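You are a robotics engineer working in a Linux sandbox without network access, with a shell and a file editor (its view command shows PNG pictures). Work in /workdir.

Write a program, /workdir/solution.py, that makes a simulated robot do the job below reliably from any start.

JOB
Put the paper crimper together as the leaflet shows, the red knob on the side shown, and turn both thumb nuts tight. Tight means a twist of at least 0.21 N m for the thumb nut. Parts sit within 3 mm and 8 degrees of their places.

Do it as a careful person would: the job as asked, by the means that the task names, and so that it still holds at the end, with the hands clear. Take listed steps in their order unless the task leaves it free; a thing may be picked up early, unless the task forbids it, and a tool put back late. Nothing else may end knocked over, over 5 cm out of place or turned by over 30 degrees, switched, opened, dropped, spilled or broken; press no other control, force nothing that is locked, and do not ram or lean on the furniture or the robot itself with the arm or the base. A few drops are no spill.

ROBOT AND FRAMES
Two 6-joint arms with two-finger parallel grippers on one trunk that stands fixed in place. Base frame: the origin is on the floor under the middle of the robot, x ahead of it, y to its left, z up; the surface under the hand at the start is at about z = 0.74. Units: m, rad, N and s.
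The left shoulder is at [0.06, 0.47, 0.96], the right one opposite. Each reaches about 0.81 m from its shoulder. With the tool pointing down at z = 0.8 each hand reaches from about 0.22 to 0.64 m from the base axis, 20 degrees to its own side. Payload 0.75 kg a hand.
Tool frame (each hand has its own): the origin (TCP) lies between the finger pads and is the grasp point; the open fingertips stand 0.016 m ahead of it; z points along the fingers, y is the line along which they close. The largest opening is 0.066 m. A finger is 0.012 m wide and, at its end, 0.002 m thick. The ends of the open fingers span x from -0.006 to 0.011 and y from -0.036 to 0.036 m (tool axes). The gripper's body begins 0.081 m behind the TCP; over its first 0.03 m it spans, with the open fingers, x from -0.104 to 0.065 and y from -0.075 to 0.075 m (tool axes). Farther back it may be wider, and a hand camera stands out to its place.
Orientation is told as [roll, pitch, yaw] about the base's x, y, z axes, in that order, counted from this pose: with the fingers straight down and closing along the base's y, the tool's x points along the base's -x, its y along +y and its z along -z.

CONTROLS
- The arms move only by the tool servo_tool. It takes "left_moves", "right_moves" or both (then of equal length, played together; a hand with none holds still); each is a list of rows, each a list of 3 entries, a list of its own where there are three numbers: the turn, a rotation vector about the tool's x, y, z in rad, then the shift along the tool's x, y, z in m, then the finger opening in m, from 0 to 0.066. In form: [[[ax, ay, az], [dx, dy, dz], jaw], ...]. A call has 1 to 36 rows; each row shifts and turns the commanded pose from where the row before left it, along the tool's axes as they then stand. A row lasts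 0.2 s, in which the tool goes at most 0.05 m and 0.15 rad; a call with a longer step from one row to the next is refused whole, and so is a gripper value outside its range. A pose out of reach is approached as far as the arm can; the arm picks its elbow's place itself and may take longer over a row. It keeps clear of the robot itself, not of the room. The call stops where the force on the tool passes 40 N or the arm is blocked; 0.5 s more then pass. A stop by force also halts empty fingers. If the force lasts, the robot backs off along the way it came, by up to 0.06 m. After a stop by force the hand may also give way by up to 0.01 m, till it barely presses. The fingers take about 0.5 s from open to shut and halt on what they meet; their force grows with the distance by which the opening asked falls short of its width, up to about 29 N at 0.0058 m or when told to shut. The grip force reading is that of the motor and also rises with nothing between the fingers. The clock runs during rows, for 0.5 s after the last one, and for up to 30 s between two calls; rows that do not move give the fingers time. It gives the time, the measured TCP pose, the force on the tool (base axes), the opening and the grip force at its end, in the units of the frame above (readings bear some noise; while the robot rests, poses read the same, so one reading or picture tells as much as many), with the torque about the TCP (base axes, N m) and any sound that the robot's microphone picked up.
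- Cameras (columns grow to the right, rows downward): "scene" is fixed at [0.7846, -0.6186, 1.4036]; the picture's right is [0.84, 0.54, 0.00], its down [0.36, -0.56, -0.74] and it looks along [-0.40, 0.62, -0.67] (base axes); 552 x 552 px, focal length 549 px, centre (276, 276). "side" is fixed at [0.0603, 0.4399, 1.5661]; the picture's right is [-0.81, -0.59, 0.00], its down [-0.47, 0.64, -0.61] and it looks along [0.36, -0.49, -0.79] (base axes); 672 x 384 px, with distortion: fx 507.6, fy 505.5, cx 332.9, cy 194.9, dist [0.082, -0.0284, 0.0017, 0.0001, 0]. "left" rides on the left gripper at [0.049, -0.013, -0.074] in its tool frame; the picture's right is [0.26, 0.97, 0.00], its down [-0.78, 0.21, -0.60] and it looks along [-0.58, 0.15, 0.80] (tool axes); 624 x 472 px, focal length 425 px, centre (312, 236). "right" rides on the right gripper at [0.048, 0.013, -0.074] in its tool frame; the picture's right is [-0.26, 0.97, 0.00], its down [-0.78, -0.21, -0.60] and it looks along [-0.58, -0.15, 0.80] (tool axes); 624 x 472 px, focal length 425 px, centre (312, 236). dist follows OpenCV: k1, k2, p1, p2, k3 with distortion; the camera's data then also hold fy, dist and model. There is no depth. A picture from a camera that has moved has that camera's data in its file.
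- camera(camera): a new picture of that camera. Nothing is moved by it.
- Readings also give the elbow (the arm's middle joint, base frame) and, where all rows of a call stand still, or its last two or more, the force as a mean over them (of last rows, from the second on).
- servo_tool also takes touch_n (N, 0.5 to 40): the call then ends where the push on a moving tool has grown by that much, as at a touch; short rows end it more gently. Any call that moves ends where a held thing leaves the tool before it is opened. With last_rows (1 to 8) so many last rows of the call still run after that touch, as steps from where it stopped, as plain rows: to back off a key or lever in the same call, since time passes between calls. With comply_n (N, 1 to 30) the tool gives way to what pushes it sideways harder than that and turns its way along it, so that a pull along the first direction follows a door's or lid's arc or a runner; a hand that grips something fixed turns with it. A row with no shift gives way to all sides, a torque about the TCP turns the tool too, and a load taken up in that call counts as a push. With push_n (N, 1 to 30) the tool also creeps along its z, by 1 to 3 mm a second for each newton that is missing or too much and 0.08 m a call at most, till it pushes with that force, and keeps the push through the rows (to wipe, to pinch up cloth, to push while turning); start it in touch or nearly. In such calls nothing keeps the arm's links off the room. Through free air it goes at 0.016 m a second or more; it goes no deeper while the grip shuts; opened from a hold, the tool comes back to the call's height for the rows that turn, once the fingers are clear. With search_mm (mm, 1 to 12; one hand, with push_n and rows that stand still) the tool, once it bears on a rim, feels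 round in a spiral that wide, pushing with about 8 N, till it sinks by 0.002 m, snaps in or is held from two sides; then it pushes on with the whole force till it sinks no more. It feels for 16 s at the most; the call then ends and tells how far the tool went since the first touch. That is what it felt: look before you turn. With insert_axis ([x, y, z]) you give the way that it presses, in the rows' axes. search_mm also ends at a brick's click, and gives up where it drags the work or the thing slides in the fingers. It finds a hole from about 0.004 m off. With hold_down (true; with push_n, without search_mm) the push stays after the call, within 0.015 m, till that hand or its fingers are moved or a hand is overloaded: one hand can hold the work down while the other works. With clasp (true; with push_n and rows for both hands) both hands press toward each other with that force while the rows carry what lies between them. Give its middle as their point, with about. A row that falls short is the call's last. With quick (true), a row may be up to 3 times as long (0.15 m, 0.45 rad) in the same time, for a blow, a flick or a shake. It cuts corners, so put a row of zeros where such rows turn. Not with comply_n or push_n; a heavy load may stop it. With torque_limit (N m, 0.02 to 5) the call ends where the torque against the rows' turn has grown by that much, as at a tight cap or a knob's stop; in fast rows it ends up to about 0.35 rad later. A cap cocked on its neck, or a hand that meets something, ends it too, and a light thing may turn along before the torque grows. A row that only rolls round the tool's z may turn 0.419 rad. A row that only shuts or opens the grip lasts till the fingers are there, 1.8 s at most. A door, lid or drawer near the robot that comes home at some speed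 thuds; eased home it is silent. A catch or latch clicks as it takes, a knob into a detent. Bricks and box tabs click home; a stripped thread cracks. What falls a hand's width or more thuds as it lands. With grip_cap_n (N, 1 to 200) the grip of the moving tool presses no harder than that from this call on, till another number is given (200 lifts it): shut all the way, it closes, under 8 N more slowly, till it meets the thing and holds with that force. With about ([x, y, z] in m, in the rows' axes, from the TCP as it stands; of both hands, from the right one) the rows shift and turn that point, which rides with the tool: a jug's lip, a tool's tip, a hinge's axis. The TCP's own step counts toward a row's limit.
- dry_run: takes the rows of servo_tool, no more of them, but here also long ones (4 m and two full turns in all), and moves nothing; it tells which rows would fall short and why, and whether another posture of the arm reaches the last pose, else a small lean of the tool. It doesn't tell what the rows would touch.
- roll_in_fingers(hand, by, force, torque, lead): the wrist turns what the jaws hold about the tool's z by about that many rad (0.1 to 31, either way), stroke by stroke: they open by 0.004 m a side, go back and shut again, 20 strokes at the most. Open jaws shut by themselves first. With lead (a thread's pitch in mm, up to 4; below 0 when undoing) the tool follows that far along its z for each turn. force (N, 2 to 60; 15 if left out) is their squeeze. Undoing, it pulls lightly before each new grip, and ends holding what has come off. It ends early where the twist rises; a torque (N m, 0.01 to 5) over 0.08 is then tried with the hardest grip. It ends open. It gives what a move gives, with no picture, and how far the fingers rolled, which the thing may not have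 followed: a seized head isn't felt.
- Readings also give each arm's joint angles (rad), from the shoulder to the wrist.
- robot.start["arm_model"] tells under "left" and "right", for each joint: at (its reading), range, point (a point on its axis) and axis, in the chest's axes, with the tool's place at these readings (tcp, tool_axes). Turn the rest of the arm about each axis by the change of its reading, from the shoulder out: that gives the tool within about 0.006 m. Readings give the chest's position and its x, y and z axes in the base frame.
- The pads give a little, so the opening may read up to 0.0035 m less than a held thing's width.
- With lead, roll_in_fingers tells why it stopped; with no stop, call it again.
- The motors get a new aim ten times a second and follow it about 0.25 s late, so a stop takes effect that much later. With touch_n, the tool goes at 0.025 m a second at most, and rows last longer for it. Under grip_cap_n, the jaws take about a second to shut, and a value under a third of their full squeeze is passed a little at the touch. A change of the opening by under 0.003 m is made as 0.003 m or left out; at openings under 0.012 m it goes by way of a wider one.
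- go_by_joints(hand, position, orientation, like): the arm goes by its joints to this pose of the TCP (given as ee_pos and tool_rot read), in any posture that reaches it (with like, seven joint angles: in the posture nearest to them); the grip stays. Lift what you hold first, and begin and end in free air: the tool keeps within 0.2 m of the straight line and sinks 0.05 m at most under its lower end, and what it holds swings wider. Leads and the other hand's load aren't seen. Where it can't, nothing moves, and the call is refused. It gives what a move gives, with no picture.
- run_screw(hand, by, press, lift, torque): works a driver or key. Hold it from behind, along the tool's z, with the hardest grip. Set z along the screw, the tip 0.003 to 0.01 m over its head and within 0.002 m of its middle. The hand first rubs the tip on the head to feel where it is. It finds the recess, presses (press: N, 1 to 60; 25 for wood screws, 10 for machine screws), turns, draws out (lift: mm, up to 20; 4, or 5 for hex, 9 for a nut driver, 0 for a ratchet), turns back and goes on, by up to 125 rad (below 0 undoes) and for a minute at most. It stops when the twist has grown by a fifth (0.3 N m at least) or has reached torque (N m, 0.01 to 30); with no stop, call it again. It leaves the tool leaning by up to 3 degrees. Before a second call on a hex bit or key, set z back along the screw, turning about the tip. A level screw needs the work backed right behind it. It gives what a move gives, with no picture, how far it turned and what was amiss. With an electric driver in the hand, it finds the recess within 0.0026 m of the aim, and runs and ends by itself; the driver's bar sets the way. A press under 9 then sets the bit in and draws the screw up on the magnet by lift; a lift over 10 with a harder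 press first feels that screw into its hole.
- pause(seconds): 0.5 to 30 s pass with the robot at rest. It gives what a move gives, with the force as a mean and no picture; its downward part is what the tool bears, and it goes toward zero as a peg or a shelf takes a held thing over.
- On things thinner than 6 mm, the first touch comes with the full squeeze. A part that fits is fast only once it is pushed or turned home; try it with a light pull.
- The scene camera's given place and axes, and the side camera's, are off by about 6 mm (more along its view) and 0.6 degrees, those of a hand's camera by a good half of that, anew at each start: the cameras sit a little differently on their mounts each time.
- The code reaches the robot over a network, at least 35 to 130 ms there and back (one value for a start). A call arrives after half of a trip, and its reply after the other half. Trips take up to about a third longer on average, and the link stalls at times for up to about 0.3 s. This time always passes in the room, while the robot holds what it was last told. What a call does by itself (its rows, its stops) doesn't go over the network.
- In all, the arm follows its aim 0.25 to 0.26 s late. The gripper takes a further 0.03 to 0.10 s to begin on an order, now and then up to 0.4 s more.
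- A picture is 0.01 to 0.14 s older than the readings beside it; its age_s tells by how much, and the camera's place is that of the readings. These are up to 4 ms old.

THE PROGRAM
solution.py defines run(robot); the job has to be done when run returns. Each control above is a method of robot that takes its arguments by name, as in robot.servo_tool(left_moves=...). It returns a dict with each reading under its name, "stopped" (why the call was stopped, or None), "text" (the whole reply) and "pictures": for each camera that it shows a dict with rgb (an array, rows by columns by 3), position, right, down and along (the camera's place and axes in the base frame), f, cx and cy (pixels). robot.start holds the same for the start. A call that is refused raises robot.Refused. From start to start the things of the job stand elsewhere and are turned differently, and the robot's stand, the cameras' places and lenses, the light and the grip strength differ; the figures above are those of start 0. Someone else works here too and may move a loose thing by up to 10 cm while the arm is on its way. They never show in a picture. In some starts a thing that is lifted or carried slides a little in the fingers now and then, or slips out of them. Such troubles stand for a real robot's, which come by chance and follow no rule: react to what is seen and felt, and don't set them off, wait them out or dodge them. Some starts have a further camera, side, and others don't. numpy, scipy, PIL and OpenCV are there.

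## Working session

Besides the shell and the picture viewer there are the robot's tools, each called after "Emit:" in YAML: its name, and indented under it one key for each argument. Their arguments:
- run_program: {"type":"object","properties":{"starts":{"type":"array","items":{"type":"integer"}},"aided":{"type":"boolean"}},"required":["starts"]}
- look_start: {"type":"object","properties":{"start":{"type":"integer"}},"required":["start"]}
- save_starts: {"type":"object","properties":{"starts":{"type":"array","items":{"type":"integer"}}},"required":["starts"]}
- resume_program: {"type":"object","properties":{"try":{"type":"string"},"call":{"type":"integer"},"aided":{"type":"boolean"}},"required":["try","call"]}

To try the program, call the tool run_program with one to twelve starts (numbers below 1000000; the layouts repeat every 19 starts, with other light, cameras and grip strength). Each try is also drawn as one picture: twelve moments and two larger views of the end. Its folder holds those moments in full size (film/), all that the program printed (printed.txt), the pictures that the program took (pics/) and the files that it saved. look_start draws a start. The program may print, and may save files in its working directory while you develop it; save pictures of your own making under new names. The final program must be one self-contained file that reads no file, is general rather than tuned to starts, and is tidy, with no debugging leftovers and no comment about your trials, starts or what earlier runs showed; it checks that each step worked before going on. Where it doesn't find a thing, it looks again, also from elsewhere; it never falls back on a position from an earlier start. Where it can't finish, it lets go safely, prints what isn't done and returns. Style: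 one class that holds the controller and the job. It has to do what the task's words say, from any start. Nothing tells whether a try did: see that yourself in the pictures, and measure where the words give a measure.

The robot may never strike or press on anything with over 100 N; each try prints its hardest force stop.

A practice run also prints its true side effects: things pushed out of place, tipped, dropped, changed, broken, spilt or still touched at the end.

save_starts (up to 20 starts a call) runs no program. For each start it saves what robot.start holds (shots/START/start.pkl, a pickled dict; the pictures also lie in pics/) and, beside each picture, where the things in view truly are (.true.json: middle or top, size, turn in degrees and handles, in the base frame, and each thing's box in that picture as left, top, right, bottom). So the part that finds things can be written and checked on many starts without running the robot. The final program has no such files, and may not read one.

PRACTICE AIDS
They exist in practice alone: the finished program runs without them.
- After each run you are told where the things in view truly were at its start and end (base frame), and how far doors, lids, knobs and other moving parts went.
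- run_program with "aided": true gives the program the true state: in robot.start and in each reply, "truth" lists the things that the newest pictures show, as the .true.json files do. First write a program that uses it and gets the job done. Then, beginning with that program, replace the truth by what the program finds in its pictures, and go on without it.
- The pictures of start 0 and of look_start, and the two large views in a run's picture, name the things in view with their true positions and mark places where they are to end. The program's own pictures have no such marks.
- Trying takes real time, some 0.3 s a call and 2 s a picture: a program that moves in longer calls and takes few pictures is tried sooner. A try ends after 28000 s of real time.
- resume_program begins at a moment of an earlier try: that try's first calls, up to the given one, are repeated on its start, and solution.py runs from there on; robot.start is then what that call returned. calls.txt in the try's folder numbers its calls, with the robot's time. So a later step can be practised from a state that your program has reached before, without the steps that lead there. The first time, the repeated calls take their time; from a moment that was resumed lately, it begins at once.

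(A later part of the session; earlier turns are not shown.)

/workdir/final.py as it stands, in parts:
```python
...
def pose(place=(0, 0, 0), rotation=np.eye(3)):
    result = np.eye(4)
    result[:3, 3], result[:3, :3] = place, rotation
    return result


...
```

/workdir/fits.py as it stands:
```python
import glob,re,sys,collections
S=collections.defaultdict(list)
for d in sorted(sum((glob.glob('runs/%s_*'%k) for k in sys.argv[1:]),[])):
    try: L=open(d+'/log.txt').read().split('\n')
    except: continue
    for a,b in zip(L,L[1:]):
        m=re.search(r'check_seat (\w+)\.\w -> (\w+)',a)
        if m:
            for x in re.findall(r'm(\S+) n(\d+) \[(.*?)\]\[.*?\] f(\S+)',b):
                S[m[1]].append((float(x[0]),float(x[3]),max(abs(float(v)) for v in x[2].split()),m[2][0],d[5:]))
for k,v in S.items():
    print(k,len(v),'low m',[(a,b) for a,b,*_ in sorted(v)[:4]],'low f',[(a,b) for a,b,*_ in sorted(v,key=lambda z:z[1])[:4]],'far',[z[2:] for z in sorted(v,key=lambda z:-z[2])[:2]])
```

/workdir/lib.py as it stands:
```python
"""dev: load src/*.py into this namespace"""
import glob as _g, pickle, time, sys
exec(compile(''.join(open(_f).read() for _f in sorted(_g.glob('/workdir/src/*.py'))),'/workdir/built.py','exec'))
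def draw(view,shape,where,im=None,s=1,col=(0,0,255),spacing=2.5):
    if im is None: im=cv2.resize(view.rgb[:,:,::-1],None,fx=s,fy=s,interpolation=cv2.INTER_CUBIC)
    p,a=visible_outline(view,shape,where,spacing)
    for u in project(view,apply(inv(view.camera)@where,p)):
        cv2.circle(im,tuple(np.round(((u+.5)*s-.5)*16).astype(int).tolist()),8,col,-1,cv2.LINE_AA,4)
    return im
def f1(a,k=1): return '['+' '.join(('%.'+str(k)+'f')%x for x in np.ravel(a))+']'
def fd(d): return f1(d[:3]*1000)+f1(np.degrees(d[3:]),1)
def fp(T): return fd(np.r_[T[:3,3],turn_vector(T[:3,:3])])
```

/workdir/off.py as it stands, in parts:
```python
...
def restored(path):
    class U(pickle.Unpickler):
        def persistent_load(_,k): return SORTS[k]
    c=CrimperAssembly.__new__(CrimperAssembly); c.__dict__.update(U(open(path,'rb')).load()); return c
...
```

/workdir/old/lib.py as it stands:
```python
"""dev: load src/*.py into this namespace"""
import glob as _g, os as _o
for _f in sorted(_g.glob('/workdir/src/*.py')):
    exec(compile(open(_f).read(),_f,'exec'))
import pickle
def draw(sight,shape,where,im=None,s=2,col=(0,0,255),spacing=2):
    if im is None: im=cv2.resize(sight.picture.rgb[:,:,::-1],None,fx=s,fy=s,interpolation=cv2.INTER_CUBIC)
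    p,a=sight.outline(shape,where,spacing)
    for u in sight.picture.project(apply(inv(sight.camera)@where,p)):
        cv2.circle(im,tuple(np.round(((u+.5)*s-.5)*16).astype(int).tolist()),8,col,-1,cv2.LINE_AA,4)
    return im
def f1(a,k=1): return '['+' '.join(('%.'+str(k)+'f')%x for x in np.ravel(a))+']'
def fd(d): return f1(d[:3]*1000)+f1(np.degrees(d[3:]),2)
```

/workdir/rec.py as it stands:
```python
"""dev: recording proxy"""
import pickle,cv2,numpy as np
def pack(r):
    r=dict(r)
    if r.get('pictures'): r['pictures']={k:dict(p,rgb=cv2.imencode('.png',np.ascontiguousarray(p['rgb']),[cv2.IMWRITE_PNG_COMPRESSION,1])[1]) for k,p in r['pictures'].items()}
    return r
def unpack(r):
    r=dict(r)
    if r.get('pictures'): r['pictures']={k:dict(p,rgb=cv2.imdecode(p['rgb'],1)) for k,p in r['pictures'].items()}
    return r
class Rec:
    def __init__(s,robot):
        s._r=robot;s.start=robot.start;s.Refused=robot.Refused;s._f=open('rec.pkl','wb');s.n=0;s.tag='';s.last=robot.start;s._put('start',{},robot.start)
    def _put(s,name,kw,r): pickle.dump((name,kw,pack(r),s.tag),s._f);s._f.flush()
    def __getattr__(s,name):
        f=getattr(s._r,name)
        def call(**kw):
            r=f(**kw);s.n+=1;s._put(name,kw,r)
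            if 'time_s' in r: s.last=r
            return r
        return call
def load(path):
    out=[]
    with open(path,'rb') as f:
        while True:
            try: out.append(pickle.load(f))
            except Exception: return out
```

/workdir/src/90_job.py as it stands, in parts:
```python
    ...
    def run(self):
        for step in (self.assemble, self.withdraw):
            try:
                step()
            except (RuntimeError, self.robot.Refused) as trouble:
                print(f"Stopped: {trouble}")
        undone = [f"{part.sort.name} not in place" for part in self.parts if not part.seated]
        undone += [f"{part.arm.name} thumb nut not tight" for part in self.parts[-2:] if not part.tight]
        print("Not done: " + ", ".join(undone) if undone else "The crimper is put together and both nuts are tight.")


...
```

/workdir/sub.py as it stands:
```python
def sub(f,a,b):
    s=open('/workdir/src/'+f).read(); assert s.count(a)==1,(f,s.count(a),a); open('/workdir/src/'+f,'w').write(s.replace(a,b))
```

```bash
cd /workdir && for d in runs/046_*; do echo $d $(grep ' spot ' $d/log.txt); grep -A24 '>draw_frame' $d/log.txt | awk '/set_jaw . 0 /{p=1} p{print} /draw_frame ->/{p=0}' | grep -v 'set_jaw\|glide\|let_go' | cut -c1-110;  done 2>/dev/null | head -150; grep -v 'glide\|settle\|travel\|set_jaw\|let_go' runs/046_start104/log.txt | sed -n 14,100p | cut -c1-140
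```

```text
runs/046_start104 26 37 spot [435.0 -15.0 749.9]
  98   166  haul r -> None jaw 14.8 grip 22 frame [436.6 -19.2 -1.0]
 103   171  sight_frame  -> m0.87 n450 [14.3 -4.3 -0.1][-0.0 -0.0 -13.0] 
 103   171 draw_frame -> None [450.7 -23.6 -14.0]
 111   186  haul l -> None jaw 11.9 grip 22 frame [440.0 -12.1 -0.3]
 116   191  sight_frame  -> m0.85 n539 [-0.3 0.6 0.2][0.0 -0.0 0.1] 
 116   191 draw_frame -> None [439.6 -11.5 -0.2]
runs/046_start115 26 37 spot [445.0 -15.0 749.9]
  89   165  haul r -> None jaw 12.8 grip 23 frame [447.8 -20.0 -0.8]
  94   170  sight_frame  -> m0.80 n611 [5.2 -1.9 -0.9][-0.1 0.1 -4.5] 
  94   170 draw_frame -> None [453.2 -21.4 -5.3]
runs/046_start120 26 36 spot [435.0 -15.0 749.9]
  71   132  haul r -> None jaw 13.2 grip 24 frame [434.8 -17.0 -0.3]
  76   137  sight_frame  -> m0.81 n532 [7.6 -1.5 -0.2][-0.0 -0.0 -6.9] 
  76   137 draw_frame -> None [442.4 -18.5 -7.2]
runs/046_start124 26 36 spot [440.0 -15.0 749.9]
 120   195  haul r -> None jaw 11.9 grip 32 frame [439.9 -17.4 -0.7]
 125   199  sight_frame  -> m0.76 n573 [1.9 -1.1 0.3][-0.0 -0.0 -1.3] 
 125   199 draw_frame -> None [441.6 -18.7 -2.1]
runs/046_start31 26 38 spot [415.0 5.0 749.9]
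 108   182  haul l -> None jaw 52.0 grip 22 frame [421.5 10.0 0.9]
 113   186  sight_frame  -> m0.84 n945 [1.0 -0.2 -0.1][-0.0 -0.0 0.4] 
 113   186 draw_frame -> None [422.4 9.9 1.2]
runs/046_start36 26 38 spot [435.0 -15.0 749.9]
  87   158  haul l -> None jaw 14.3 grip 22 frame [438.1 -7.7 1.3]
  92   163  sight_frame  -> m0.85 n419 [11.3 2.0 -0.9][0.1 0.0 10.4] 
  92   163 draw_frame -> None [449.3 -6.0 11.6]
 101   180  haul r -> None jaw 51.8 grip 22 frame [440.2 -18.0 -0.1]
 106   185  sight_frame  -> m0.78 n524 [-1.3 -0.5 -0.2][-0.1 -0.0 -0.1] 
 106   185 draw_frame -> None [439.0 -18.2 -0.2]
runs/046_start98 26 38 spot [415.0 5.0 749.9]
  69   126  haul l -> None jaw 12.2 grip 30 frame [423.5 12.0 0.7]
  74   130  sight_frame  -> m0.80 n480 [3.2 0.6 -0.2][0.0 -0.0 2.8] 
  74   130 draw_frame -> None [426.6 12.6 3.5]
  81   145  haul r -> None jaw 51.8 grip 30 frame [420.8 5.3 -1.3]
  86   149  sight_frame  -> m0.90 n979 [-0.1 -1.4 -0.6][-0.1 -0.0 -0.5] 
  86   149 draw_frame -> None [420.7 4.1 -1.8]
  26    37  sight_frame  -> m0.91 n776 [0.2 0.5 0.7][0.0 -0.1 0.0] 
  26    37  sight_frame  -> m0.91 n697 [0.2 -0.3 0.1][-0.0 -0.0 -0.0] 
  26    37  sight_frame  -> m0.87 n720 [-0.6 -0.8 -0.7][-0.1 0.0 -0.0] 
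  26    37  sight_frame  -> m0.91 n425 [0.5 1.0 0.7][0.1 -0.1 -0.0] 
  26    37  sight_frame  -> m0.83 n506 [-1.0 0.3 -0.8][-0.0 0.0 0.0] 
  26    37  sight_frame  -> None 
  26    37 find_frame  -> True 
  26    37 spot [435.0 -15.0 749.9]
  26    37 CHECKPOINT shift
  26    37 >shift nylon.l
  26    37  plan l nylon.l   -> plan c0.12 lean 2>10 at [266 36 750] 
  26    37  plan r nylon.l   -> plan c0.11 lean 2>10 at [266 36 750] 
  26    37  >take l nylon.l  
  26    37    plan l nylon.l   -> plan c0.12 lean 2>10 at [266 36 750] 
  30    75    relocate nylon.l  -> True [264.5 35.2 751.6][-19.0 -28.5 109.7]
  30    75    plan l nylon.l   -> plan c0.11 lean 4>10 at [265 35 752] 
  30    75   hover l nylon.l   -> plan c0.11 lean 4>10 at [265 35 752] 
  32    77    relocate nylon.l  -> True [264.6 34.8 751.4][24.8 -17.3 -66.3]
  34    80   close_in l nylon.l plan c0.11 lean 4>10 at [265 35 752] -> True 
  37    82   inspect l  2.5000 -> True [12.0 -0.2 14.2][-112.8 115.1 -23.8]
  37    82     fit m0.84 n375 [0.2 -0.1 0.4][-1.0 -0.1 1.2] f0.99 s0.99
  37    82  take l nylon.l   -> plan c0.11 lean 4>10 at [265 35 752] 
  37    82  >put_down l
  39    86   inspect l  1.5000 -> True [12.1 -0.2 14.1][-112.8 115.3 -24.0]
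  39    86     fit m0.88 n377 [0.1 -0.1 0.1][-0.0 0.3 -0.0] f0.99 s0.99
  44    91   relocate nylon.l  -> True [312.2 27.6 760.8][2.6 -9.5 -149.7]
  44    91  put_down l -> None 
  44    91 shift nylon.l -> None [483.9 -21.6 0.3]
  44    91 CHECKPOINT shift
  44    91 >shift nylon.r
  44    91  plan l nylon.r   -> plan c0.13 lean 14>15 at [350 -85 757] 
  44    91  plan r nylon.r   -> plan c-0.02 lean 1>0 at [350 -85 757] 
  44    91  >take r nylon.r  
  44    91    plan r nylon.r   -> plan c-0.02 lean 1>0 at [350 -85 757] 
  48   101    relocate nylon.r  -> True [350.1 -86.1 757.6][0.6 0.6 170.3]
  48   101    plan r nylon.r   -> plan c-0.02 lean 1>0 at [350 -86 758] 
  48   101   hover r nylon.r   -> plan c-0.02 lean 1>0 at [350 -86 758] 
  50   104    relocate nylon.r  -> True [350.2 -86.1 757.5][-0.2 0.2 -9.8]
  51   105   close_in r nylon.r plan c-0.02 lean 1>0 at [350 -86 758] -> True 
  54   107   inspect r  2.5000 -> True [11.8 0.0 11.6][-127.1 126.5 -0.4]
  54   107     fit m0.84 n454 [-0.0 0.1 -0.3][0.7 -0.3 -0.3] f0.96 s0.98
  54   107  take r nylon.r   -> plan c-0.02 lean 1>0 at [350 -86 758] 
  54   107  >put_down r
  56   110   inspect r  1.5000 -> True [11.8 0.0 11.8][-127.0 126.5 -0.3]
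  56   110     fit m0.83 n451 [0.0 0.0 -0.1][-0.0 -0.1 0.0] f0.97 s0.98
  61   115   relocate nylon.r  -> True [309.5 -43.5 757.1][0.6 0.4 150.2]
  61   115  put_down r -> None 
  61   115 shift nylon.r -> None [483.9 -21.6 0.3]
  61   115 CHECKPOINT shift
  61   115 >shift brass.l
  61   115  plan l brass.l   -> None 
  61   115  plan r brass.l   -> plan c0.05 lean 10>10 at [478 -155 758] 
  61   115  >take r brass.l  
  61   115    plan r brass.l   -> plan c0.05 lean 10>10 at [478 -155 758] 
  63   119    relocate brass.l  -> True [477.3 -156.1 758.7][0.3 0.0 154.5]
  63   119    plan r brass.l   -> plan c0.04 lean 5>5 at [477 -156 759] 
  63   119   hover r brass.l   -> plan c0.04 lean 5>5 at [477 -156 759] 
  65   122    relocate brass.l  -> True [477.7 -155.9 759.1][-0.5 0.5 154.1]
  66   123   close_in r brass.l plan c0.04 lean 5>5 at [477 -156 759] -> True 
  69   125   inspect r  2.5000 -> True [-4.7 0.0 13.6][-124.8 -124.1 5.9]
  69   125     fit m0.82 n388 [0.0 -1.5 -0.3][0.5 0.0 0.3] f0.77 s0.98
  69   125  take r brass.l   -> plan c0.04 lean 5>5 at [477 -156 759] 
  69   125  >put_down r
  71   130   inspect r  1.5000 -> True [-4.8 0.0 13.8][-125.1 -123.8 6.1]
  71   130     fit m0.78 n391 [-0.0 -0.1 -0.1][0.1 -0.1 0.3] f0.81 s0.98
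  78   137   relocate brass.l  -> True [309.8 90.9 757.6][0.2 0.7 149.9]
  78   137  put_down r -> None 
  78   137 shift brass.l -> None [483.9 -21.6 0.3]
  92   156 sweep r 0 ->  
  92   156 CHECKPOINT draw_frame
  92   156 >draw_frame
  94   160  sight_frame  -> m0.87 n509 [0.5 1.3 1.2][0.1 -0.1 0.1] 
  98   166  haul r -> None jaw 14.8 grip 22 frame [436.6 -19.2 -1.0]
 103   171  sight_frame  -> m0.87 n450 [14.3 -4.3 -0.1][-0.0 -0.0 -13.0] 
 103   171 draw_frame -> None [450.7 -23.6 -14.0]
 103   171 CHECKPOINT draw_frame
 103   171 >draw_frame
 107   180  sight_frame  -> m0.81 n513 [-0.4 -4.3 0.9][-0.1 -0.2 0.0] 
 111   186  haul l -> None jaw 11.9 grip 22 frame [440.0 -12.1 -0.3]
 116   191  sight_frame  -> m0.85 n539 [-0.3 0.6 0.2][0.0 -0.0 0.1] 
 116   191 draw_frame -> None [439.6 -11.5 -0.2]
```

```bash
cd /workdir && cat off.py; cat t_sur.py; cat > t5.py <<'E'
from off import *
import sys
for p in sys.argv[1:]:
    c=restored(p); print(p)
    for q in c.parts: print('  ',q.sort.name,q.arm.name,None if q.pose is None else fp(q.pose), None if q.pose is None else '%.0f'%np.degrees(np.arccos(abs(q.pose[2,2]))))
E
./py t5.py runs/046_start104/state_26.pkl runs/046_start104/state_92.pkl runs/045_start104/state_26.pkl
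```

```text
"""dev: offline replay helpers"""
from lib import *
from rec import *
import glob
class Fake:
    def __init__(s,start): s.start=start
def replay(d):
    R=load(d+'/rec.pkl'); st=unpack(R[0][2]); c=CrimperAssembly(Fake(st)); V=[]; truth={}
    for name,kw,r,tag in R[1:]:
        if name=='camera':
            r=unpack(r); c.robot.camera=lambda camera: r
            a=c.arms[1 if kw['camera']=='left' else -1]; v=c.snap(a); v.tag=tag; v.truth=r.get('truth',[]); V.append(v)
        elif 'left_ee_pos' in r: c.read(r)
    return c,V
def truths(V):
    T=[]
    for v in V:
        for t in v.truth:
            if not any(o['name']==t['name'] and length(np.subtract(o['centre'],t['centre']))<.004 for o in T): T.append(t)
    return T
KEY={'knob roller':'knob','plain roller':'plain','bridge':'bridge','feed plate':'feed','thumb nut':'nut','brass block':'brass','nylon block':'nylon'}
SORTS={s.name:s for s in (KNOB_ROLLER,PLAIN_ROLLER,BRIDGE,FEED_PLATE,NUT,BRASS,NYLON)}
def restored(path):
    class U(pickle.Unpickler):
        def persistent_load(_,k): return SORTS[k]
    c=CrimperAssembly.__new__(CrimperAssembly); c.__dict__.update(U(open(path,'rb')).load()); return c
def view_at(c,d,n,n0=0):
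    """the view of camera call n of a run, with the arm readings of that moment"""
    R=load(d+'/rec.pkl')
    for name,kw,r,tag in R[:n-n0+1]:
        if 'left_ee_pos' in r: c.read(r)
    assert name=='camera',name
    r=unpack(r); c.robot=Record(camera=lambda camera:r)
    return c.look(c.arms[1 if kw['camera']=='left' else -1])
from off import *
import resource,cProfile,pstats
print('import',resource.getrusage(0).ru_maxrss//1024)
d=sys.argv[1]; R=[]
with open(d+'/rec.pkl','rb') as f:
    for _ in range(27): R.append(pickle.load(f))
class Rob:
    start=unpack(R[0][2]); n=0
    def __getattr__(s,name):
        def call(**k):
            Rob.n+=1; assert R[Rob.n][0]==name,(name,R[Rob.n][0]); return unpack(R[Rob.n][2])
        return call
c=CrimperAssembly(Rob()); t0=time.time()
pr=cProfile.Profile(); pr.runcall(c.survey)
print('%.0fs'%(time.time()-t0),resource.getrusage(0).ru_maxrss//1024,'MB')
for p in c.parts: print(p.sort.name,fp(p.pose) if p.pose is not None else None)
print(len(c.cradles))
if len(sys.argv)>2: pstats.Stats(pr).sort_stats('tottime').print_stats(12)
runs/046_start104/state_26.pkl
   feed plate left [451.8 284.4 760.5][-0.3 -0.2 -0.1] 0
   knob roller right [431.3 -348.1 766.7][-0.1 -3.4 176.7] 2
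   brass block left [477.6 -155.4 757.8][-3.3 0.6 154.0] 2
   brass block right None None
   plain roller right [553.5 -282.7 777.9][0.0 1.1 179.1] 1
   nylon block left [266.2 35.8 750.0][-18.5 -23.5 109.5] 25
   nylon block right [350.0 -84.8 756.8][-0.4 -2.1 170.3] 1
   bridge left [548.0 240.7 759.2][0.3 -0.7 0.4] 1
   thumb nut left [352.3 335.4 756.3][0.5 -0.1 -0.4] 1
   thumb nut right [494.0 -307.1 756.9][0.1 -0.3 -1.7] 0
runs/046_start104/state_92.pkl
   feed plate left [451.8 284.4 760.5][-0.3 -0.2 -0.1] 0
   knob roller right [431.3 -348.1 766.7][-0.1 -3.4 176.7] 2
   brass block left [309.8 90.9 757.6][0.2 0.7 149.9] 0
   brass block right [263.5 -245.4 749.2][-0.7 -0.4 117.2] 1
   plain roller right [553.5 -282.7 777.9][0.0 1.1 179.1] 1
   nylon block left [312.2 27.6 760.8][2.6 -9.5 -149.7] 7
   nylon block right [309.5 -43.5 757.1][0.6 0.4 150.2] 1
   bridge left [548.0 240.7 759.2][0.3 -0.7 0.4] 1
   thumb nut left [352.3 335.4 756.3][0.5 -0.1 -0.4] 1
   thumb nut right [494.0 -307.1 756.9][0.1 -0.3 -1.7] 0
runs/045_start104/state_26.pkl
   feed plate left [452.6 284.8 760.5][-0.2 -0.4 -0.4] 0
   knob roller right [432.0 -347.4 766.8][-0.1 -3.4 176.7] 2
   brass block left [478.4 -155.7 758.1][-2.1 -0.2 154.1] 1
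   brass block right None None
   plain roller right [554.0 -282.0 778.0][-0.1 0.0 0.1] 0
   nylon block left [267.0 35.7 749.8][-18.8 -22.2 109.6] 25
   nylon block right [351.2 -85.7 756.9][1.8 1.0 167.7] 1
   bridge left [548.1 237.7 761.2][0.0 -0.3 0.4] 0
   thumb nut left [352.9 335.5 756.6][0.4 -0.1 -1.1] 0
   thumb nut right [495.3 -307.5 756.2][-0.0 -0.4 -0.4] 0
```

```bash
cd /workdir && cat moved.py; for r in 034 035 036 037 039 040; do ./py moved.py $r; done 2>&1 | cut -c1-170 | head -90
```

```text
import glob,re,sys,numpy as np
for d in sorted(sum((glob.glob('runs/%s_*'%k) for k in sys.argv[1:]),[])):
    try: L=open(d+'/log.txt').read().split('\n')
    except: continue
    out=[]; at=None
    for l in L:
        m=re.search(r'plan \w (\S+) .*at \[(.*)\]',l)
        if m and ' plan ' in l[:22]: at=m[1],np.array(m[2].split(),float)
        m=re.search(r'relocate (\S+) +-> (\w+) ?(?:\[(.*?)\])?',l)
        if 'put_down' in l and '>put' in l: at=None
        if m and at and m[1]==at[0]:
            if m[2]=='False': out.append('%s LOST@%s'%(m[1],l.split()[0]))
            else:
                e=np.array(m[3].split(),float)-at[1]
                if np.linalg.norm(e)>12: out.append('%s %s@%s'%(m[1],e.round(),l.split()[0]))
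        if '!!' in l and 'torque' not in l: out.append(l[:150])
        if re.search(r'(take|insert|check_seat|lower|close_in|wrench) .*-> (None|False)',l): out.append(' '.join(l.split()[2:5])+' NO@'+l.split()[0])
    print(d[5:],out[:12])
034_start0 []
034_start2 []
034_start3 [' 128   216     !! stopped in row 8 (left hand): the held thing left the tool; the commanded pose is now the measured one ["left joints allow a turn ab', 'ins
034_start6 ['thumb.r [ 66. -11.  -1.]@346', 'close_in r thumb.r NO@346', 'take r thumb.r NO@346']
035_start1 ['  35    85    !! stopped in row 3 (left hand): the held thing left the tool; the commanded pose is now the measured one ["left joints allow a turn abo', 'tak
035_start3 []
035_start4 []
035_start5 ['brass.l [-46. -44.  -0.]@59', ' 744  1108  !! stopped in row 1 (right hand): the held thing left the tool; the commanded pose is now the measured one ["right
035_start7 ['  34    95     !! None ["left hand out of reach, approached as far as the arm can: row 16 (row 16: the arm would meet the robot\'s body; short by 0.009', '  
035_start9 [' 779  1127  !! stopped in row 2 (right hand): the held thing left the tool; the commanded pose is now the measured one ["right joints allow a turn abo', ' 81
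036_start6 []
037_start20 ['insert bridge.l [0 NO@267', 'insert bridge.l [0 NO@301', 'insert bridge.l [0 NO@332', 'insert bridge.l [0 NO@363', 'insert bridge.l [0 NO@394', 'insert brid
037_start27 []
037_start29 ['take l bridge.l NO@268', 'take l bridge.l NO@268', 'take l bridge.l NO@268', 'take l bridge.l NO@268', 'take l bridge.l NO@268', 'take l bridge.l NO@268', '
037_start32 []
037_start36 []
037_start37 []
039_start23 ['nylon.r LOST@259', 'close_in r nylon.r NO@259', 'take r nylon.r NO@259', 'nylon.r LOST@261', 'take r nylon.r NO@261']
040_start30 []
040_start31 ['nylon.r LOST@65', 'close_in l nylon.r NO@65', 'take l nylon.r NO@65', 'nylon.r [-36. -71.  -0.]@67', 'wrench r -> NO@557']
040_start33 ['lower thumb.r [0 NO@413']
040_start34 ['nylon.r LOST@234', 'close_in r nylon.r NO@234', 'take r nylon.r NO@234', 'nylon.r [  8. -64.  -1.]@236']
040_start35 []
040_start39 []
040_start48 ['brass.l [ 52. -65.   1.]@83', 'close_in l brass.l NO@83', 'take l brass.l NO@83', 'insert thumb.l [0 NO@315', 'insert thumb.l [0 NO@332', 'wrench r -> NO@59
```

View /workdir/runs/043_start105/film.png

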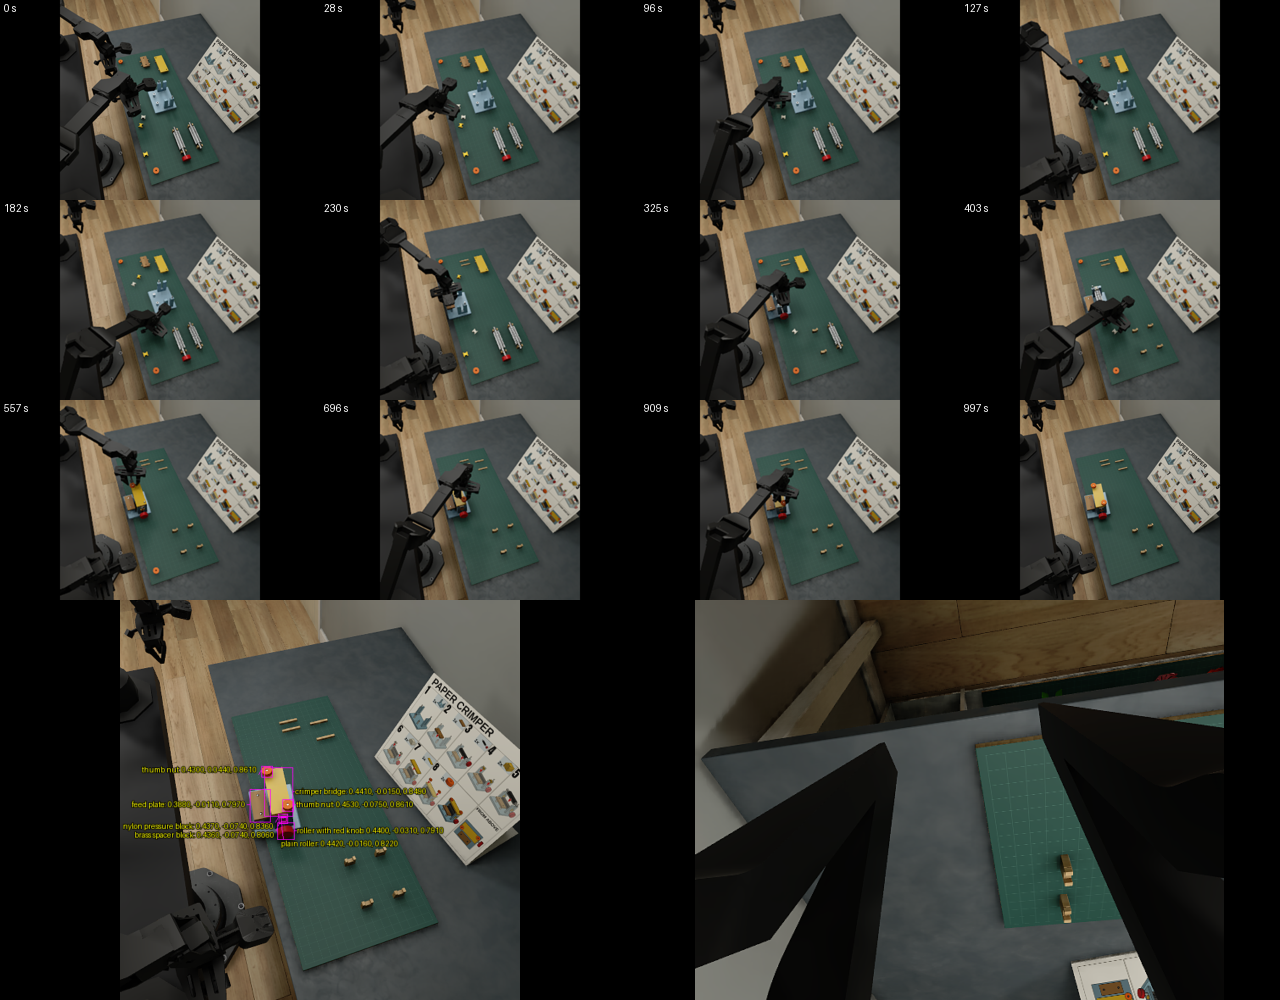

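```bash
cd /workdir && cat > e.py <<'E'
from sub import sub
sub('90_job.py','except (RuntimeError, self.robot.Refused) as trouble','except (RuntimeError, ValueError, cv2.error, self.robot.Refused) as trouble')
E
./py e.py; ./build dev; df -h /workdir | tail -1; du -sh runs
```

```text
1555 lines
/dev/vda        252G  8.3G   73G  11% /
6.3G	runs
```

Emit:
run_program:
  starts: [123,116,118,122,127,132,114]

```text
start 123: the program ran to its end; ended at 1033 s after 627 calls; force stops 0; side effects: none; picture: runs/047_start123/film.png
truly, at the start (base frame, m): roller with red knob middle [0.432, -0.335, 0.767], turned 87.0 degrees; plain roller middle [0.554, -0.285, 0.777], turned -90.0 degrees; brass spacer block middle [0.262, -0.244, 0.75], turned 153.0 degrees; nylon pressure block middle [0.269, 0.034, 0.75], turned -158.0 degrees; brass spacer block middle [0.478, -0.159, 0.758], turned -116.0 degrees; nylon pressure block middle [0.351, -0.088, 0.757], turned 80.0 degrees; crimper bridge middle [0.55, 0.235, 0.761], turned -90.0 degrees; feed plate middle [0.455, 0.285, 0.762], turned -90.0 degrees; thumb nut middle [0.356, 0.333, 0.756], turned -47.0 degrees; thumb nut middle [0.495, -0.312, 0.756], turned -174.0 degrees; crimper frame middle [0.468, -0.025, 0.808], turned -90.0 degrees; crimper project board middle [0.45, -0.025, 0.759], turned -90.0 degrees
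truly, at the end (base frame, m): roller with red knob middle [0.439, -0.032, 0.791], turned -91.0 degrees; plain roller middle [0.44, -0.018, 0.822], turned -91.0 degrees; brass spacer block middle [0.438, -0.076, 0.806], turned -91.0 degrees; nylon pressure block middle [0.441, 0.041, 0.836], turned 89.0 degrees; brass spacer block middle [0.441, 0.041, 0.806], turned 89.0 degrees; nylon pressure block middle [0.438, -0.076, 0.836], turned -91.0 degrees; crimper bridge middle [0.439, -0.018, 0.849], turned 88.0 degrees; feed plate middle [0.386, -0.017, 0.797], turned -91.0 degrees; thumb nut middle [0.424, 0.041, 0.861], turned 101.0 degrees; thumb nut middle [0.455, -0.076, 0.861], turned -178.0 degrees
The crimper is put together and both nuts are tight.

start 116: the program ran to its end; ended at 1046 s after 627 calls; force stops 0; side effects: none; picture: runs/047_start116/film.png
truly, at the start (base frame, m): roller with red knob middle [0.519, -0.25, 0.777], turned -90.0 degrees; plain roller middle [0.604, -0.235, 0.777], turned -90.0 degrees; brass spacer block middle [0.363, -0.087, 0.758], turned -152.0 degrees; nylon pressure block middle [0.388, 0.06, 0.757], turned -161.0 degrees; brass spacer block middle [0.477, -0.132, 0.758], turned -123.0 degrees; nylon pressure block middle [0.525, 0.254, 0.757], turned -92.0 degrees; crimper bridge middle [0.6, 0.285, 0.761], turned -90.0 degrees; feed plate middle [0.505, 0.335, 0.762], turned -90.0 degrees; thumb nut middle [0.384, 0.328, 0.756], turned -66.0 degrees; thumb nut middle [0.352, -0.326, 0.756], turned -165.0 degrees; crimper frame middle [0.517, 0.025, 0.808], turned -90.0 degrees; crimper project board middle [0.5, 0.025, 0.759], turned -90.0 degrees
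truly, at the end (base frame, m): roller with red knob middle [0.431, -0.043, 0.791], turned -94.0 degrees; plain roller middle [0.432, -0.028, 0.822], turned -94.0 degrees; brass spacer block middle [0.436, 0.03, 0.806], turned -94.0 degrees; nylon pressure block middle [0.427, -0.086, 0.836], turned -94.0 degrees; brass spacer block middle [0.427, -0.086, 0.806], turned 86.0 degrees; nylon pressure block middle [0.436, 0.03, 0.836], turned -94.0 degrees; crimper bridge middle [0.431, -0.027, 0.849], turned 86.0 degrees; feed plate middle [0.378, -0.023, 0.797], turned -94.0 degrees; thumb nut middle [0.419, 0.032, 0.861], turned -141.0 degrees; thumb nut middle [0.444, -0.087, 0.861], turned 78.0 degrees
The crimper is put together and both nuts are tight.

start 118: the program ran to its end; ended at 1109 s after 645 calls; force stops 0; side effects: none; picture: runs/047_start118/film.png
truly, at the start (base frame, m): roller with red knob middle [0.469, -0.2, 0.777], turned -90.0 degrees; plain roller middle [0.554, -0.185, 0.777], turned -90.0 degrees; brass spacer block middle [0.268, -0.132, 0.751], turned -32.0 degrees; nylon pressure block middle [0.267, 0.078, 0.75], turned -52.0 degrees; brass spacer block middle [0.332, -0.009, 0.758], turned -3.0 degrees; nylon pressure block middle [0.333, 0.223, 0.757], turned 93.0 degrees; crimper bridge middle [0.55, 0.335, 0.761], turned -90.0 degrees; feed plate middle [0.455, 0.385, 0.762], turned -90.0 degrees; thumb nut middle [0.335, 0.401, 0.756], turned 71.0 degrees; thumb nut middle [0.39, -0.286, 0.756], turned -94.0 degrees; crimper frame middle [0.468, 0.075, 0.808], turned -90.0 degrees; crimper project board middle [0.45, 0.075, 0.759], turned -90.0 degrees
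truly, at the end (base frame, m): roller with red knob middle [0.42, -0.015, 0.791], turned -87.0 degrees; plain roller middle [0.42, 0.0, 0.822], turned -87.0 degrees; brass spacer block middle [0.423, -0.058, 0.806], turned 93.0 degrees; nylon pressure block middle [0.423, -0.058, 0.836], turned 93.0 degrees; brass spacer block middle [0.416, 0.058, 0.806], turned 93.0 degrees; nylon pressure block middle [0.416, 0.058, 0.836], turned 93.0 degrees; crimper bridge middle [0.419, 0.0, 0.849], turned -87.0 degrees; feed plate middle [0.366, -0.003, 0.797], turned -87.0 degrees; thumb nut middle [0.439, -0.057, 0.861], turned 44.0 degrees; thumb nut middle [0.399, 0.057, 0.861], turned 171.0 degrees
The crimper is put together and both nuts are tight.

start 122: the program ran to its end; ended at 929 s after 541 calls; force stops 0; side effects: none; picture: runs/047_start122/film.png
truly, at the start (base frame, m): roller with red knob middle [0.519, -0.25, 0.777], turned -90.0 degrees; plain roller middle [0.604, -0.235, 0.777], turned -90.0 degrees; brass spacer block middle [0.354, 0.15, 0.758], turned -143.0 degrees; nylon pressure block middle [0.397, 0.278, 0.757], turned -17.0 degrees; brass spacer block middle [0.35, -0.039, 0.758], turned 88.0 degrees; nylon pressure block middle [0.321, 0.314, 0.751], turned -87.0 degrees; crimper bridge middle [0.6, 0.285, 0.761], turned -90.0 degrees; feed plate middle [0.505, 0.335, 0.762], turned -90.0 degrees; thumb nut middle [0.369, 0.379, 0.756], turned 0.0 degrees; thumb nut middle [0.38, -0.338, 0.756], turned -17.0 degrees; crimper frame middle [0.518, 0.025, 0.808], turned -90.0 degrees; crimper project board middle [0.5, 0.025, 0.759], turned -90.0 degrees
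truly, at the end (base frame, m): roller with red knob middle [0.441, -0.029, 0.791], turned -86.0 degrees; plain roller middle [0.44, -0.015, 0.822], turned -86.0 degrees; brass spacer block middle [0.435, 0.044, 0.806], turned -86.0 degrees; nylon pressure block middle [0.445, -0.073, 0.836], turned -86.0 degrees; brass spacer block middle [0.445, -0.073, 0.806], turned -86.0 degrees; nylon pressure block middle [0.436, 0.043, 0.836], turned -86.0 degrees; crimper bridge middle [0.439, -0.015, 0.849], turned -85.0 degrees; feed plate middle [0.386, -0.018, 0.797], turned -85.0 degrees; thumb nut middle [0.419, 0.042, 0.861], turned -139.0 degrees; thumb nut middle [0.461, -0.071, 0.861], turned -43.0 degrees
The crimper is put together and both nuts are tight.

start 127: the program ran to its end; ended at 1016 s after 605 calls; force stops 0; side effects: none; picture: runs/047_start127/film.png
truly, at the start (base frame, m): roller with red knob middle [0.519, -0.25, 0.777], turned -90.0 degrees; plain roller middle [0.604, -0.235, 0.777], turned -90.0 degrees; brass spacer block middle [0.317, 0.004, 0.751], turned -86.0 degrees; nylon pressure block middle [0.459, -0.086, 0.757], turned 131.0 degrees; brass spacer block middle [0.39, -0.136, 0.758], turned 119.0 degrees; nylon pressure block middle [0.411, 0.06, 0.757], turned -98.0 degrees; crimper bridge middle [0.6, 0.285, 0.761], turned -90.0 degrees; feed plate middle [0.505, 0.335, 0.762], turned -90.0 degrees; thumb nut middle [0.358, 0.366, 0.756], turned 123.0 degrees; thumb nut middle [0.394, -0.361, 0.756], turned 143.0 degrees; crimper frame middle [0.518, 0.025, 0.808], turned -90.0 degrees; crimper project board middle [0.5, 0.025, 0.759], turned -90.0 degrees
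truly, at the end (base frame, m): roller with red knob middle [0.447, -0.029, 0.791], turned -85.0 degrees; plain roller middle [0.446, -0.014, 0.822], turned -85.0 degrees; brass spacer block middle [0.441, 0.044, 0.806], turned -85.0 degrees; nylon pressure block middle [0.451, -0.072, 0.836], turned 95.0 degrees; nylon pressure block middle [0.441, 0.044, 0.836], turned -85.0 degrees; crimper bridge middle [0.445, -0.014, 0.849], turned -85.0 degrees; feed plate middle [0.393, -0.018, 0.797], turned -85.0 degrees; thumb nut middle [0.424, 0.042, 0.861], turned 158.0 degrees; thumb nut middle [0.468, -0.07, 0.861], turned 115.0 degrees
The crimper is put together and both nuts are tight.

start 132: the program ran to its end; ended at 925 s after 553 calls; force stops 0; side effects: none; picture: runs/047_start132/film.png
truly, at the start (base frame, m): roller with red knob middle [0.364, -0.217, 0.767], turned -1.0 degrees; plain roller middle [0.554, -0.185, 0.777], turned -90.0 degrees; brass spacer block middle [0.267, 0.128, 0.751], turned -88.0 degrees; nylon pressure block middle [0.372, 0.29, 0.757], turned 82.0 degrees; brass spacer block middle [0.484, -0.106, 0.758], turned -81.0 degrees; nylon pressure block middle [0.305, 0.247, 0.757], turned -14.0 degrees; crimper bridge middle [0.55, 0.335, 0.761], turned -90.0 degrees; feed plate middle [0.455, 0.385, 0.762], turned -90.0 degrees; thumb nut middle [0.343, 0.423, 0.756], turned -25.0 degrees; thumb nut middle [0.362, -0.295, 0.756], turned 165.0 degrees; crimper frame middle [0.468, 0.075, 0.808], turned -90.0 degrees; crimper project board middle [0.45, 0.075, 0.759], turned -90.0 degrees
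truly, at the end (base frame, m): roller with red knob middle [0.42, -0.01, 0.791], turned -93.0 degrees; plain roller middle [0.422, 0.005, 0.822], turned -93.0 degrees; brass spacer block middle [0.425, 0.063, 0.806], turned -93.0 degrees; nylon pressure block middle [0.425, 0.063, 0.836], turned 87.0 degrees; brass spacer block middle [0.418, -0.053, 0.806], turned 87.0 degrees; nylon pressure block middle [0.419, -0.053, 0.836], turned -93.0 degrees; crimper bridge middle [0.421, 0.006, 0.849], turned -93.0 degrees; feed plate middle [0.367, 0.008, 0.797], turned -93.0 degrees; thumb nut middle [0.408, 0.064, 0.861], turned 30.0 degrees; thumb nut middle [0.435, -0.053, 0.861], turned 140.0 degrees
The crimper is put together and both nuts are tight.

start 114: the program ran to its end; ended at 999 s after 595 calls; force stops 0; side effects: none; picture: runs/047_start114/film.png
truly, at the start (base frame, m): roller with red knob middle [0.469, -0.3, 0.777], turned -90.0 degrees; plain roller middle [0.554, -0.285, 0.777], turned -90.0 degrees; brass spacer block middle [0.328, -0.103, 0.758], turned -23.0 degrees; nylon pressure block middle [0.289, 0.073, 0.757], turned 144.0 degrees; brass spacer block middle [0.49, -0.126, 0.758], turned -10.0 degrees; nylon pressure block middle [0.32, -0.025, 0.757], turned -65.0 degrees; crimper bridge middle [0.55, 0.235, 0.761], turned -90.0 degrees; feed plate middle [0.455, 0.285, 0.762], turned -90.0 degrees; thumb nut middle [0.346, 0.287, 0.756], turned -79.0 degrees; thumb nut middle [0.312, -0.375, 0.756], turned 123.0 degrees; crimper frame middle [0.468, -0.025, 0.808], turned -90.0 degrees; crimper project board middle [0.45, -0.025, 0.759], turned -90.0 degrees
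truly, at the end (base frame, m): roller with red knob middle [0.447, -0.027, 0.791], turned -84.0 degrees; plain roller middle [0.446, -0.013, 0.822], turned -84.0 degrees; brass spacer block middle [0.44, 0.046, 0.806], turned 96.0 degrees; nylon pressure block middle [0.44, 0.045, 0.836], turned -84.0 degrees; brass spacer block middle [0.452, -0.07, 0.806], turned -84.0 degrees; nylon pressure block middle [0.452, -0.07, 0.836], turned -84.0 degrees; crimper bridge middle [0.446, -0.012, 0.849], turned 96.0 degrees; feed plate middle [0.392, -0.018, 0.797], turned -84.0 degrees; thumb nut middle [0.423, 0.044, 0.861], turned -3.0 degrees; thumb nut middle [0.468, -0.068, 0.861], turned 113.0 degrees
The crimper is put together and both nuts are tight.
```

```bash
cd /workdir; ./py moved.py 047 | cut -c1-400; cat tw.py; ./py tw.py 047 | cut -c1-200; ./py fits.py 047 | cut -c1-200 | head -40
```

```text
047_start114 [' 565   967   !! stopped in row 11 (right hand): the held thing left the tool; the commanded pose is now the measured one ["right joints allow a turn a', 'wrench r -> NO@566']
047_start116 ['nylon.l LOST@247', 'close_in l nylon.l NO@247', 'take l nylon.l NO@247', 'nylon.l LOST@249', 'take l nylon.l NO@249']
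047_start118 ['thumb.l [ 64. -19.  -0.]@312', 'close_in r thumb.l NO@312', 'take r thumb.l NO@312', 'thumb.l [22. -7.  0.]@314']
047_start122 []
047_start123 ['brass.r [-33. -73.  -0.]@204', 'close_in r brass.r NO@204', 'take r brass.r NO@204', 'brass.r [ -7. -15.   1.]@206']
047_start127 ['brass.l [23. 52.  0.]@168', 'close_in l brass.l NO@168', 'take l brass.l NO@168', ' 197   310    !! stopped in row 3 (right hand): the held thing left the tool; the commanded pose is now the measured one ["right joints allow a turn a', 'take r brass.r NO@200']
047_start132 ['brass.r LOST@172', 'close_in r brass.r NO@172', 'take r brass.r NO@172', 'brass.r [14. 66.  1.]@174']
"""dev: twist readings in each wrench of some runs"""
from off import *
for d in sorted(sum((glob.glob('runs/%s*'%k) for k in sys.argv[1:]),[])):
    L=open(d+'/log.txt').read().split('\n'); R=None
    for i,l in enumerate(L):
        if ' wrench ' in l:
            R=R or load(d+'/rec.pkl'); b=int(l.split()[0]); a=int(L[i-1].split()[0]) if 'orbit' in L[i-1] else int(L[i-2].split()[0]); side='left' if l.split()[3]=='l' else 'right'
            t=''
            for _,_,r,_ in R[a:b+1]:
                rot=Rotation.from_euler('xyz',r[side+'_tool_rot']).as_matrix()@DOWN
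                t+=' %d'%round(-100*rot[:,2]@r[side+'_wrist_torque'])+('*' if r[side+'_opening']>.026 else '')
            print(d[5:],b,side[0],l.split()[-1][0],'%.0f'%np.degrees(R[b][2][side+'_joint angles'][6]-R[a][2][side+'_joint angles'][6]),t)
047_start114 405 l T -13  -20 -18 19 24 33 29 34 29 30 38 33 37 37
047_start114 519 r T 5  -33 -25 7 31 36 33 42 34
047_start114 546 l T -6  -33 -27 9 29 28 37 33 44 43
047_start114 566 r F 0  -2 -2
047_start114 586 r T 4  -12 -11 21 34 35 39
047_start116 442 l T -15  -24* -12* 24* 33* 36* 27* 30* 34* 31* 30* 36* 34* 40* 37*
047_start116 566 r T 4  -30 -23 16 32 33 38 40
047_start116 587 l T -2  -40 -34 15 32 44 43
047_start116 618 r T 15  -28* -17* 18* 19* 14 4 3 17 21 31 31 36 34
047_start118 442 l T -10  -29 -18 19 28 32 32 34 33 38 38
047_start118 579 r T 9  -25 -21 9 29 31 36 34 36 32 39 41
047_start118 615 l T -6  -27 -20 22 34 33 37 33 40 42
047_start118 636 r T 1  -38 -24 9 42 40
047_start122 378 l T -6  -30 -24 12 29 32 33 37 38
047_start122 491 r T 6  -25 -18 21 30 36 24 36 35
047_start122 512 l T -1  -23 -19 18 42 39
047_start122 532 r T 1  -40 -29 10 39 38
047_start123 446 l T -45  -18 -10 17 25 30 32 31 32 30 28 27 25 26 27 31 27 29 32 31 31 29 28 30 32 34 31 31 34 31 43 34
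047_start123 572 r T 16  -18 -16 21 24 23 24 25 23 29 32 35 28 35 38
047_start123 595 l T -4  -1 2 28 35 34 39 39
047_start123 618 r T 3  -36 -26 8 33 41 34
047_start127 431 l T -18  -22 -14 18 21 22 25 22 26 26 31 27 40 29 37 34
047_start127 551 r T 5  -27 -16 19 28 38 33 37 34
047_start127 574 l T -4  -30 -23 11 33 35 28 35 41
047_start127 596 r T 3  -27 -23 18 33 40 38
047_start132 385 l T -3  -31 -23 11 36 33 36 36
047_start132 498 r T 7  -24 -16 21 26 33 36 31 42 38
047_start132 519 l T -3  -37 -27 9 28 37 38
047_start132 544 r T 3  -38 -30 10 34 26 42 40
feed 7 low m [(0.97, 0.99), (0.97, 0.99), (0.97, 0.99), (0.98, 0.99)] low f [(0.98, 0.99), (0.97, 0.99), (0.97, 0.99), (0.98, 0.99)] far [(0.7, 'T', '047_start114'), (0.7, 'T', '047_start118')]
knob 7 low m [(0.69, 0.95), (0.71, 0.96), (0.72, 0.95), (0.74, 0.95)] low f [(0.79, 0.94), (0.69, 0.95), (0.72, 0.95), (0.74, 0.95)] far [(0.9, 'T', '047_start116'), (0.8, 'T', '047_start122')]
brass 14 low m [(0.51, 0.95), (0.54, 0.92), (0.69, 0.96), (0.71, 0.96)] low f [(0.94, 0.85), (0.83, 0.87), (0.78, 0.89), (0.54, 0.92)] far [(1.4, 'T', '047_start122'), (0.7, 'T', '047_start114')]
plain 7 low m [(0.7, 0.99), (0.74, 0.99), (0.76, 0.99), (0.79, 0.99)] low f [(0.89, 0.99), (0.74, 0.99), (0.76, 0.99), (0.85, 0.99)] far [(2.8, 'T', '047_start116'), (2.5, 'T', '047_start123')]
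nylon 14 low m [(0.68, 0.99), (0.69, 0.99), (0.7, 0.99), (0.76, 0.99)] low f [(0.84, 0.98), (0.86, 0.99), (0.76, 0.99), (0.83, 0.99)] far [(2.3, 'T', '047_start122'), (2.3, 'T', '047_start123')]
bridge 7 low m [(0.95, 0.94), (0.96, 0.92), (0.97, 0.9), (0.97, 0.92)] low f [(0.97, 0.9), (0.97, 0.92), (0.98, 0.92), (0.96, 0.92)] far [(1.0, 'T', '047_start118'), (1.0, 'T', '047_start132')]
thumb 14 low m [(0.66, 0.97), (0.72, 0.95), (0.79, 0.96), (0.79, 0.97)] low f [(0.72, 0.95), (0.87, 0.96), (0.93, 0.96), (0.95, 0.96)] far [(1.7, 'T', '047_start116'), (1.2, 'T', '047_start123')]
```

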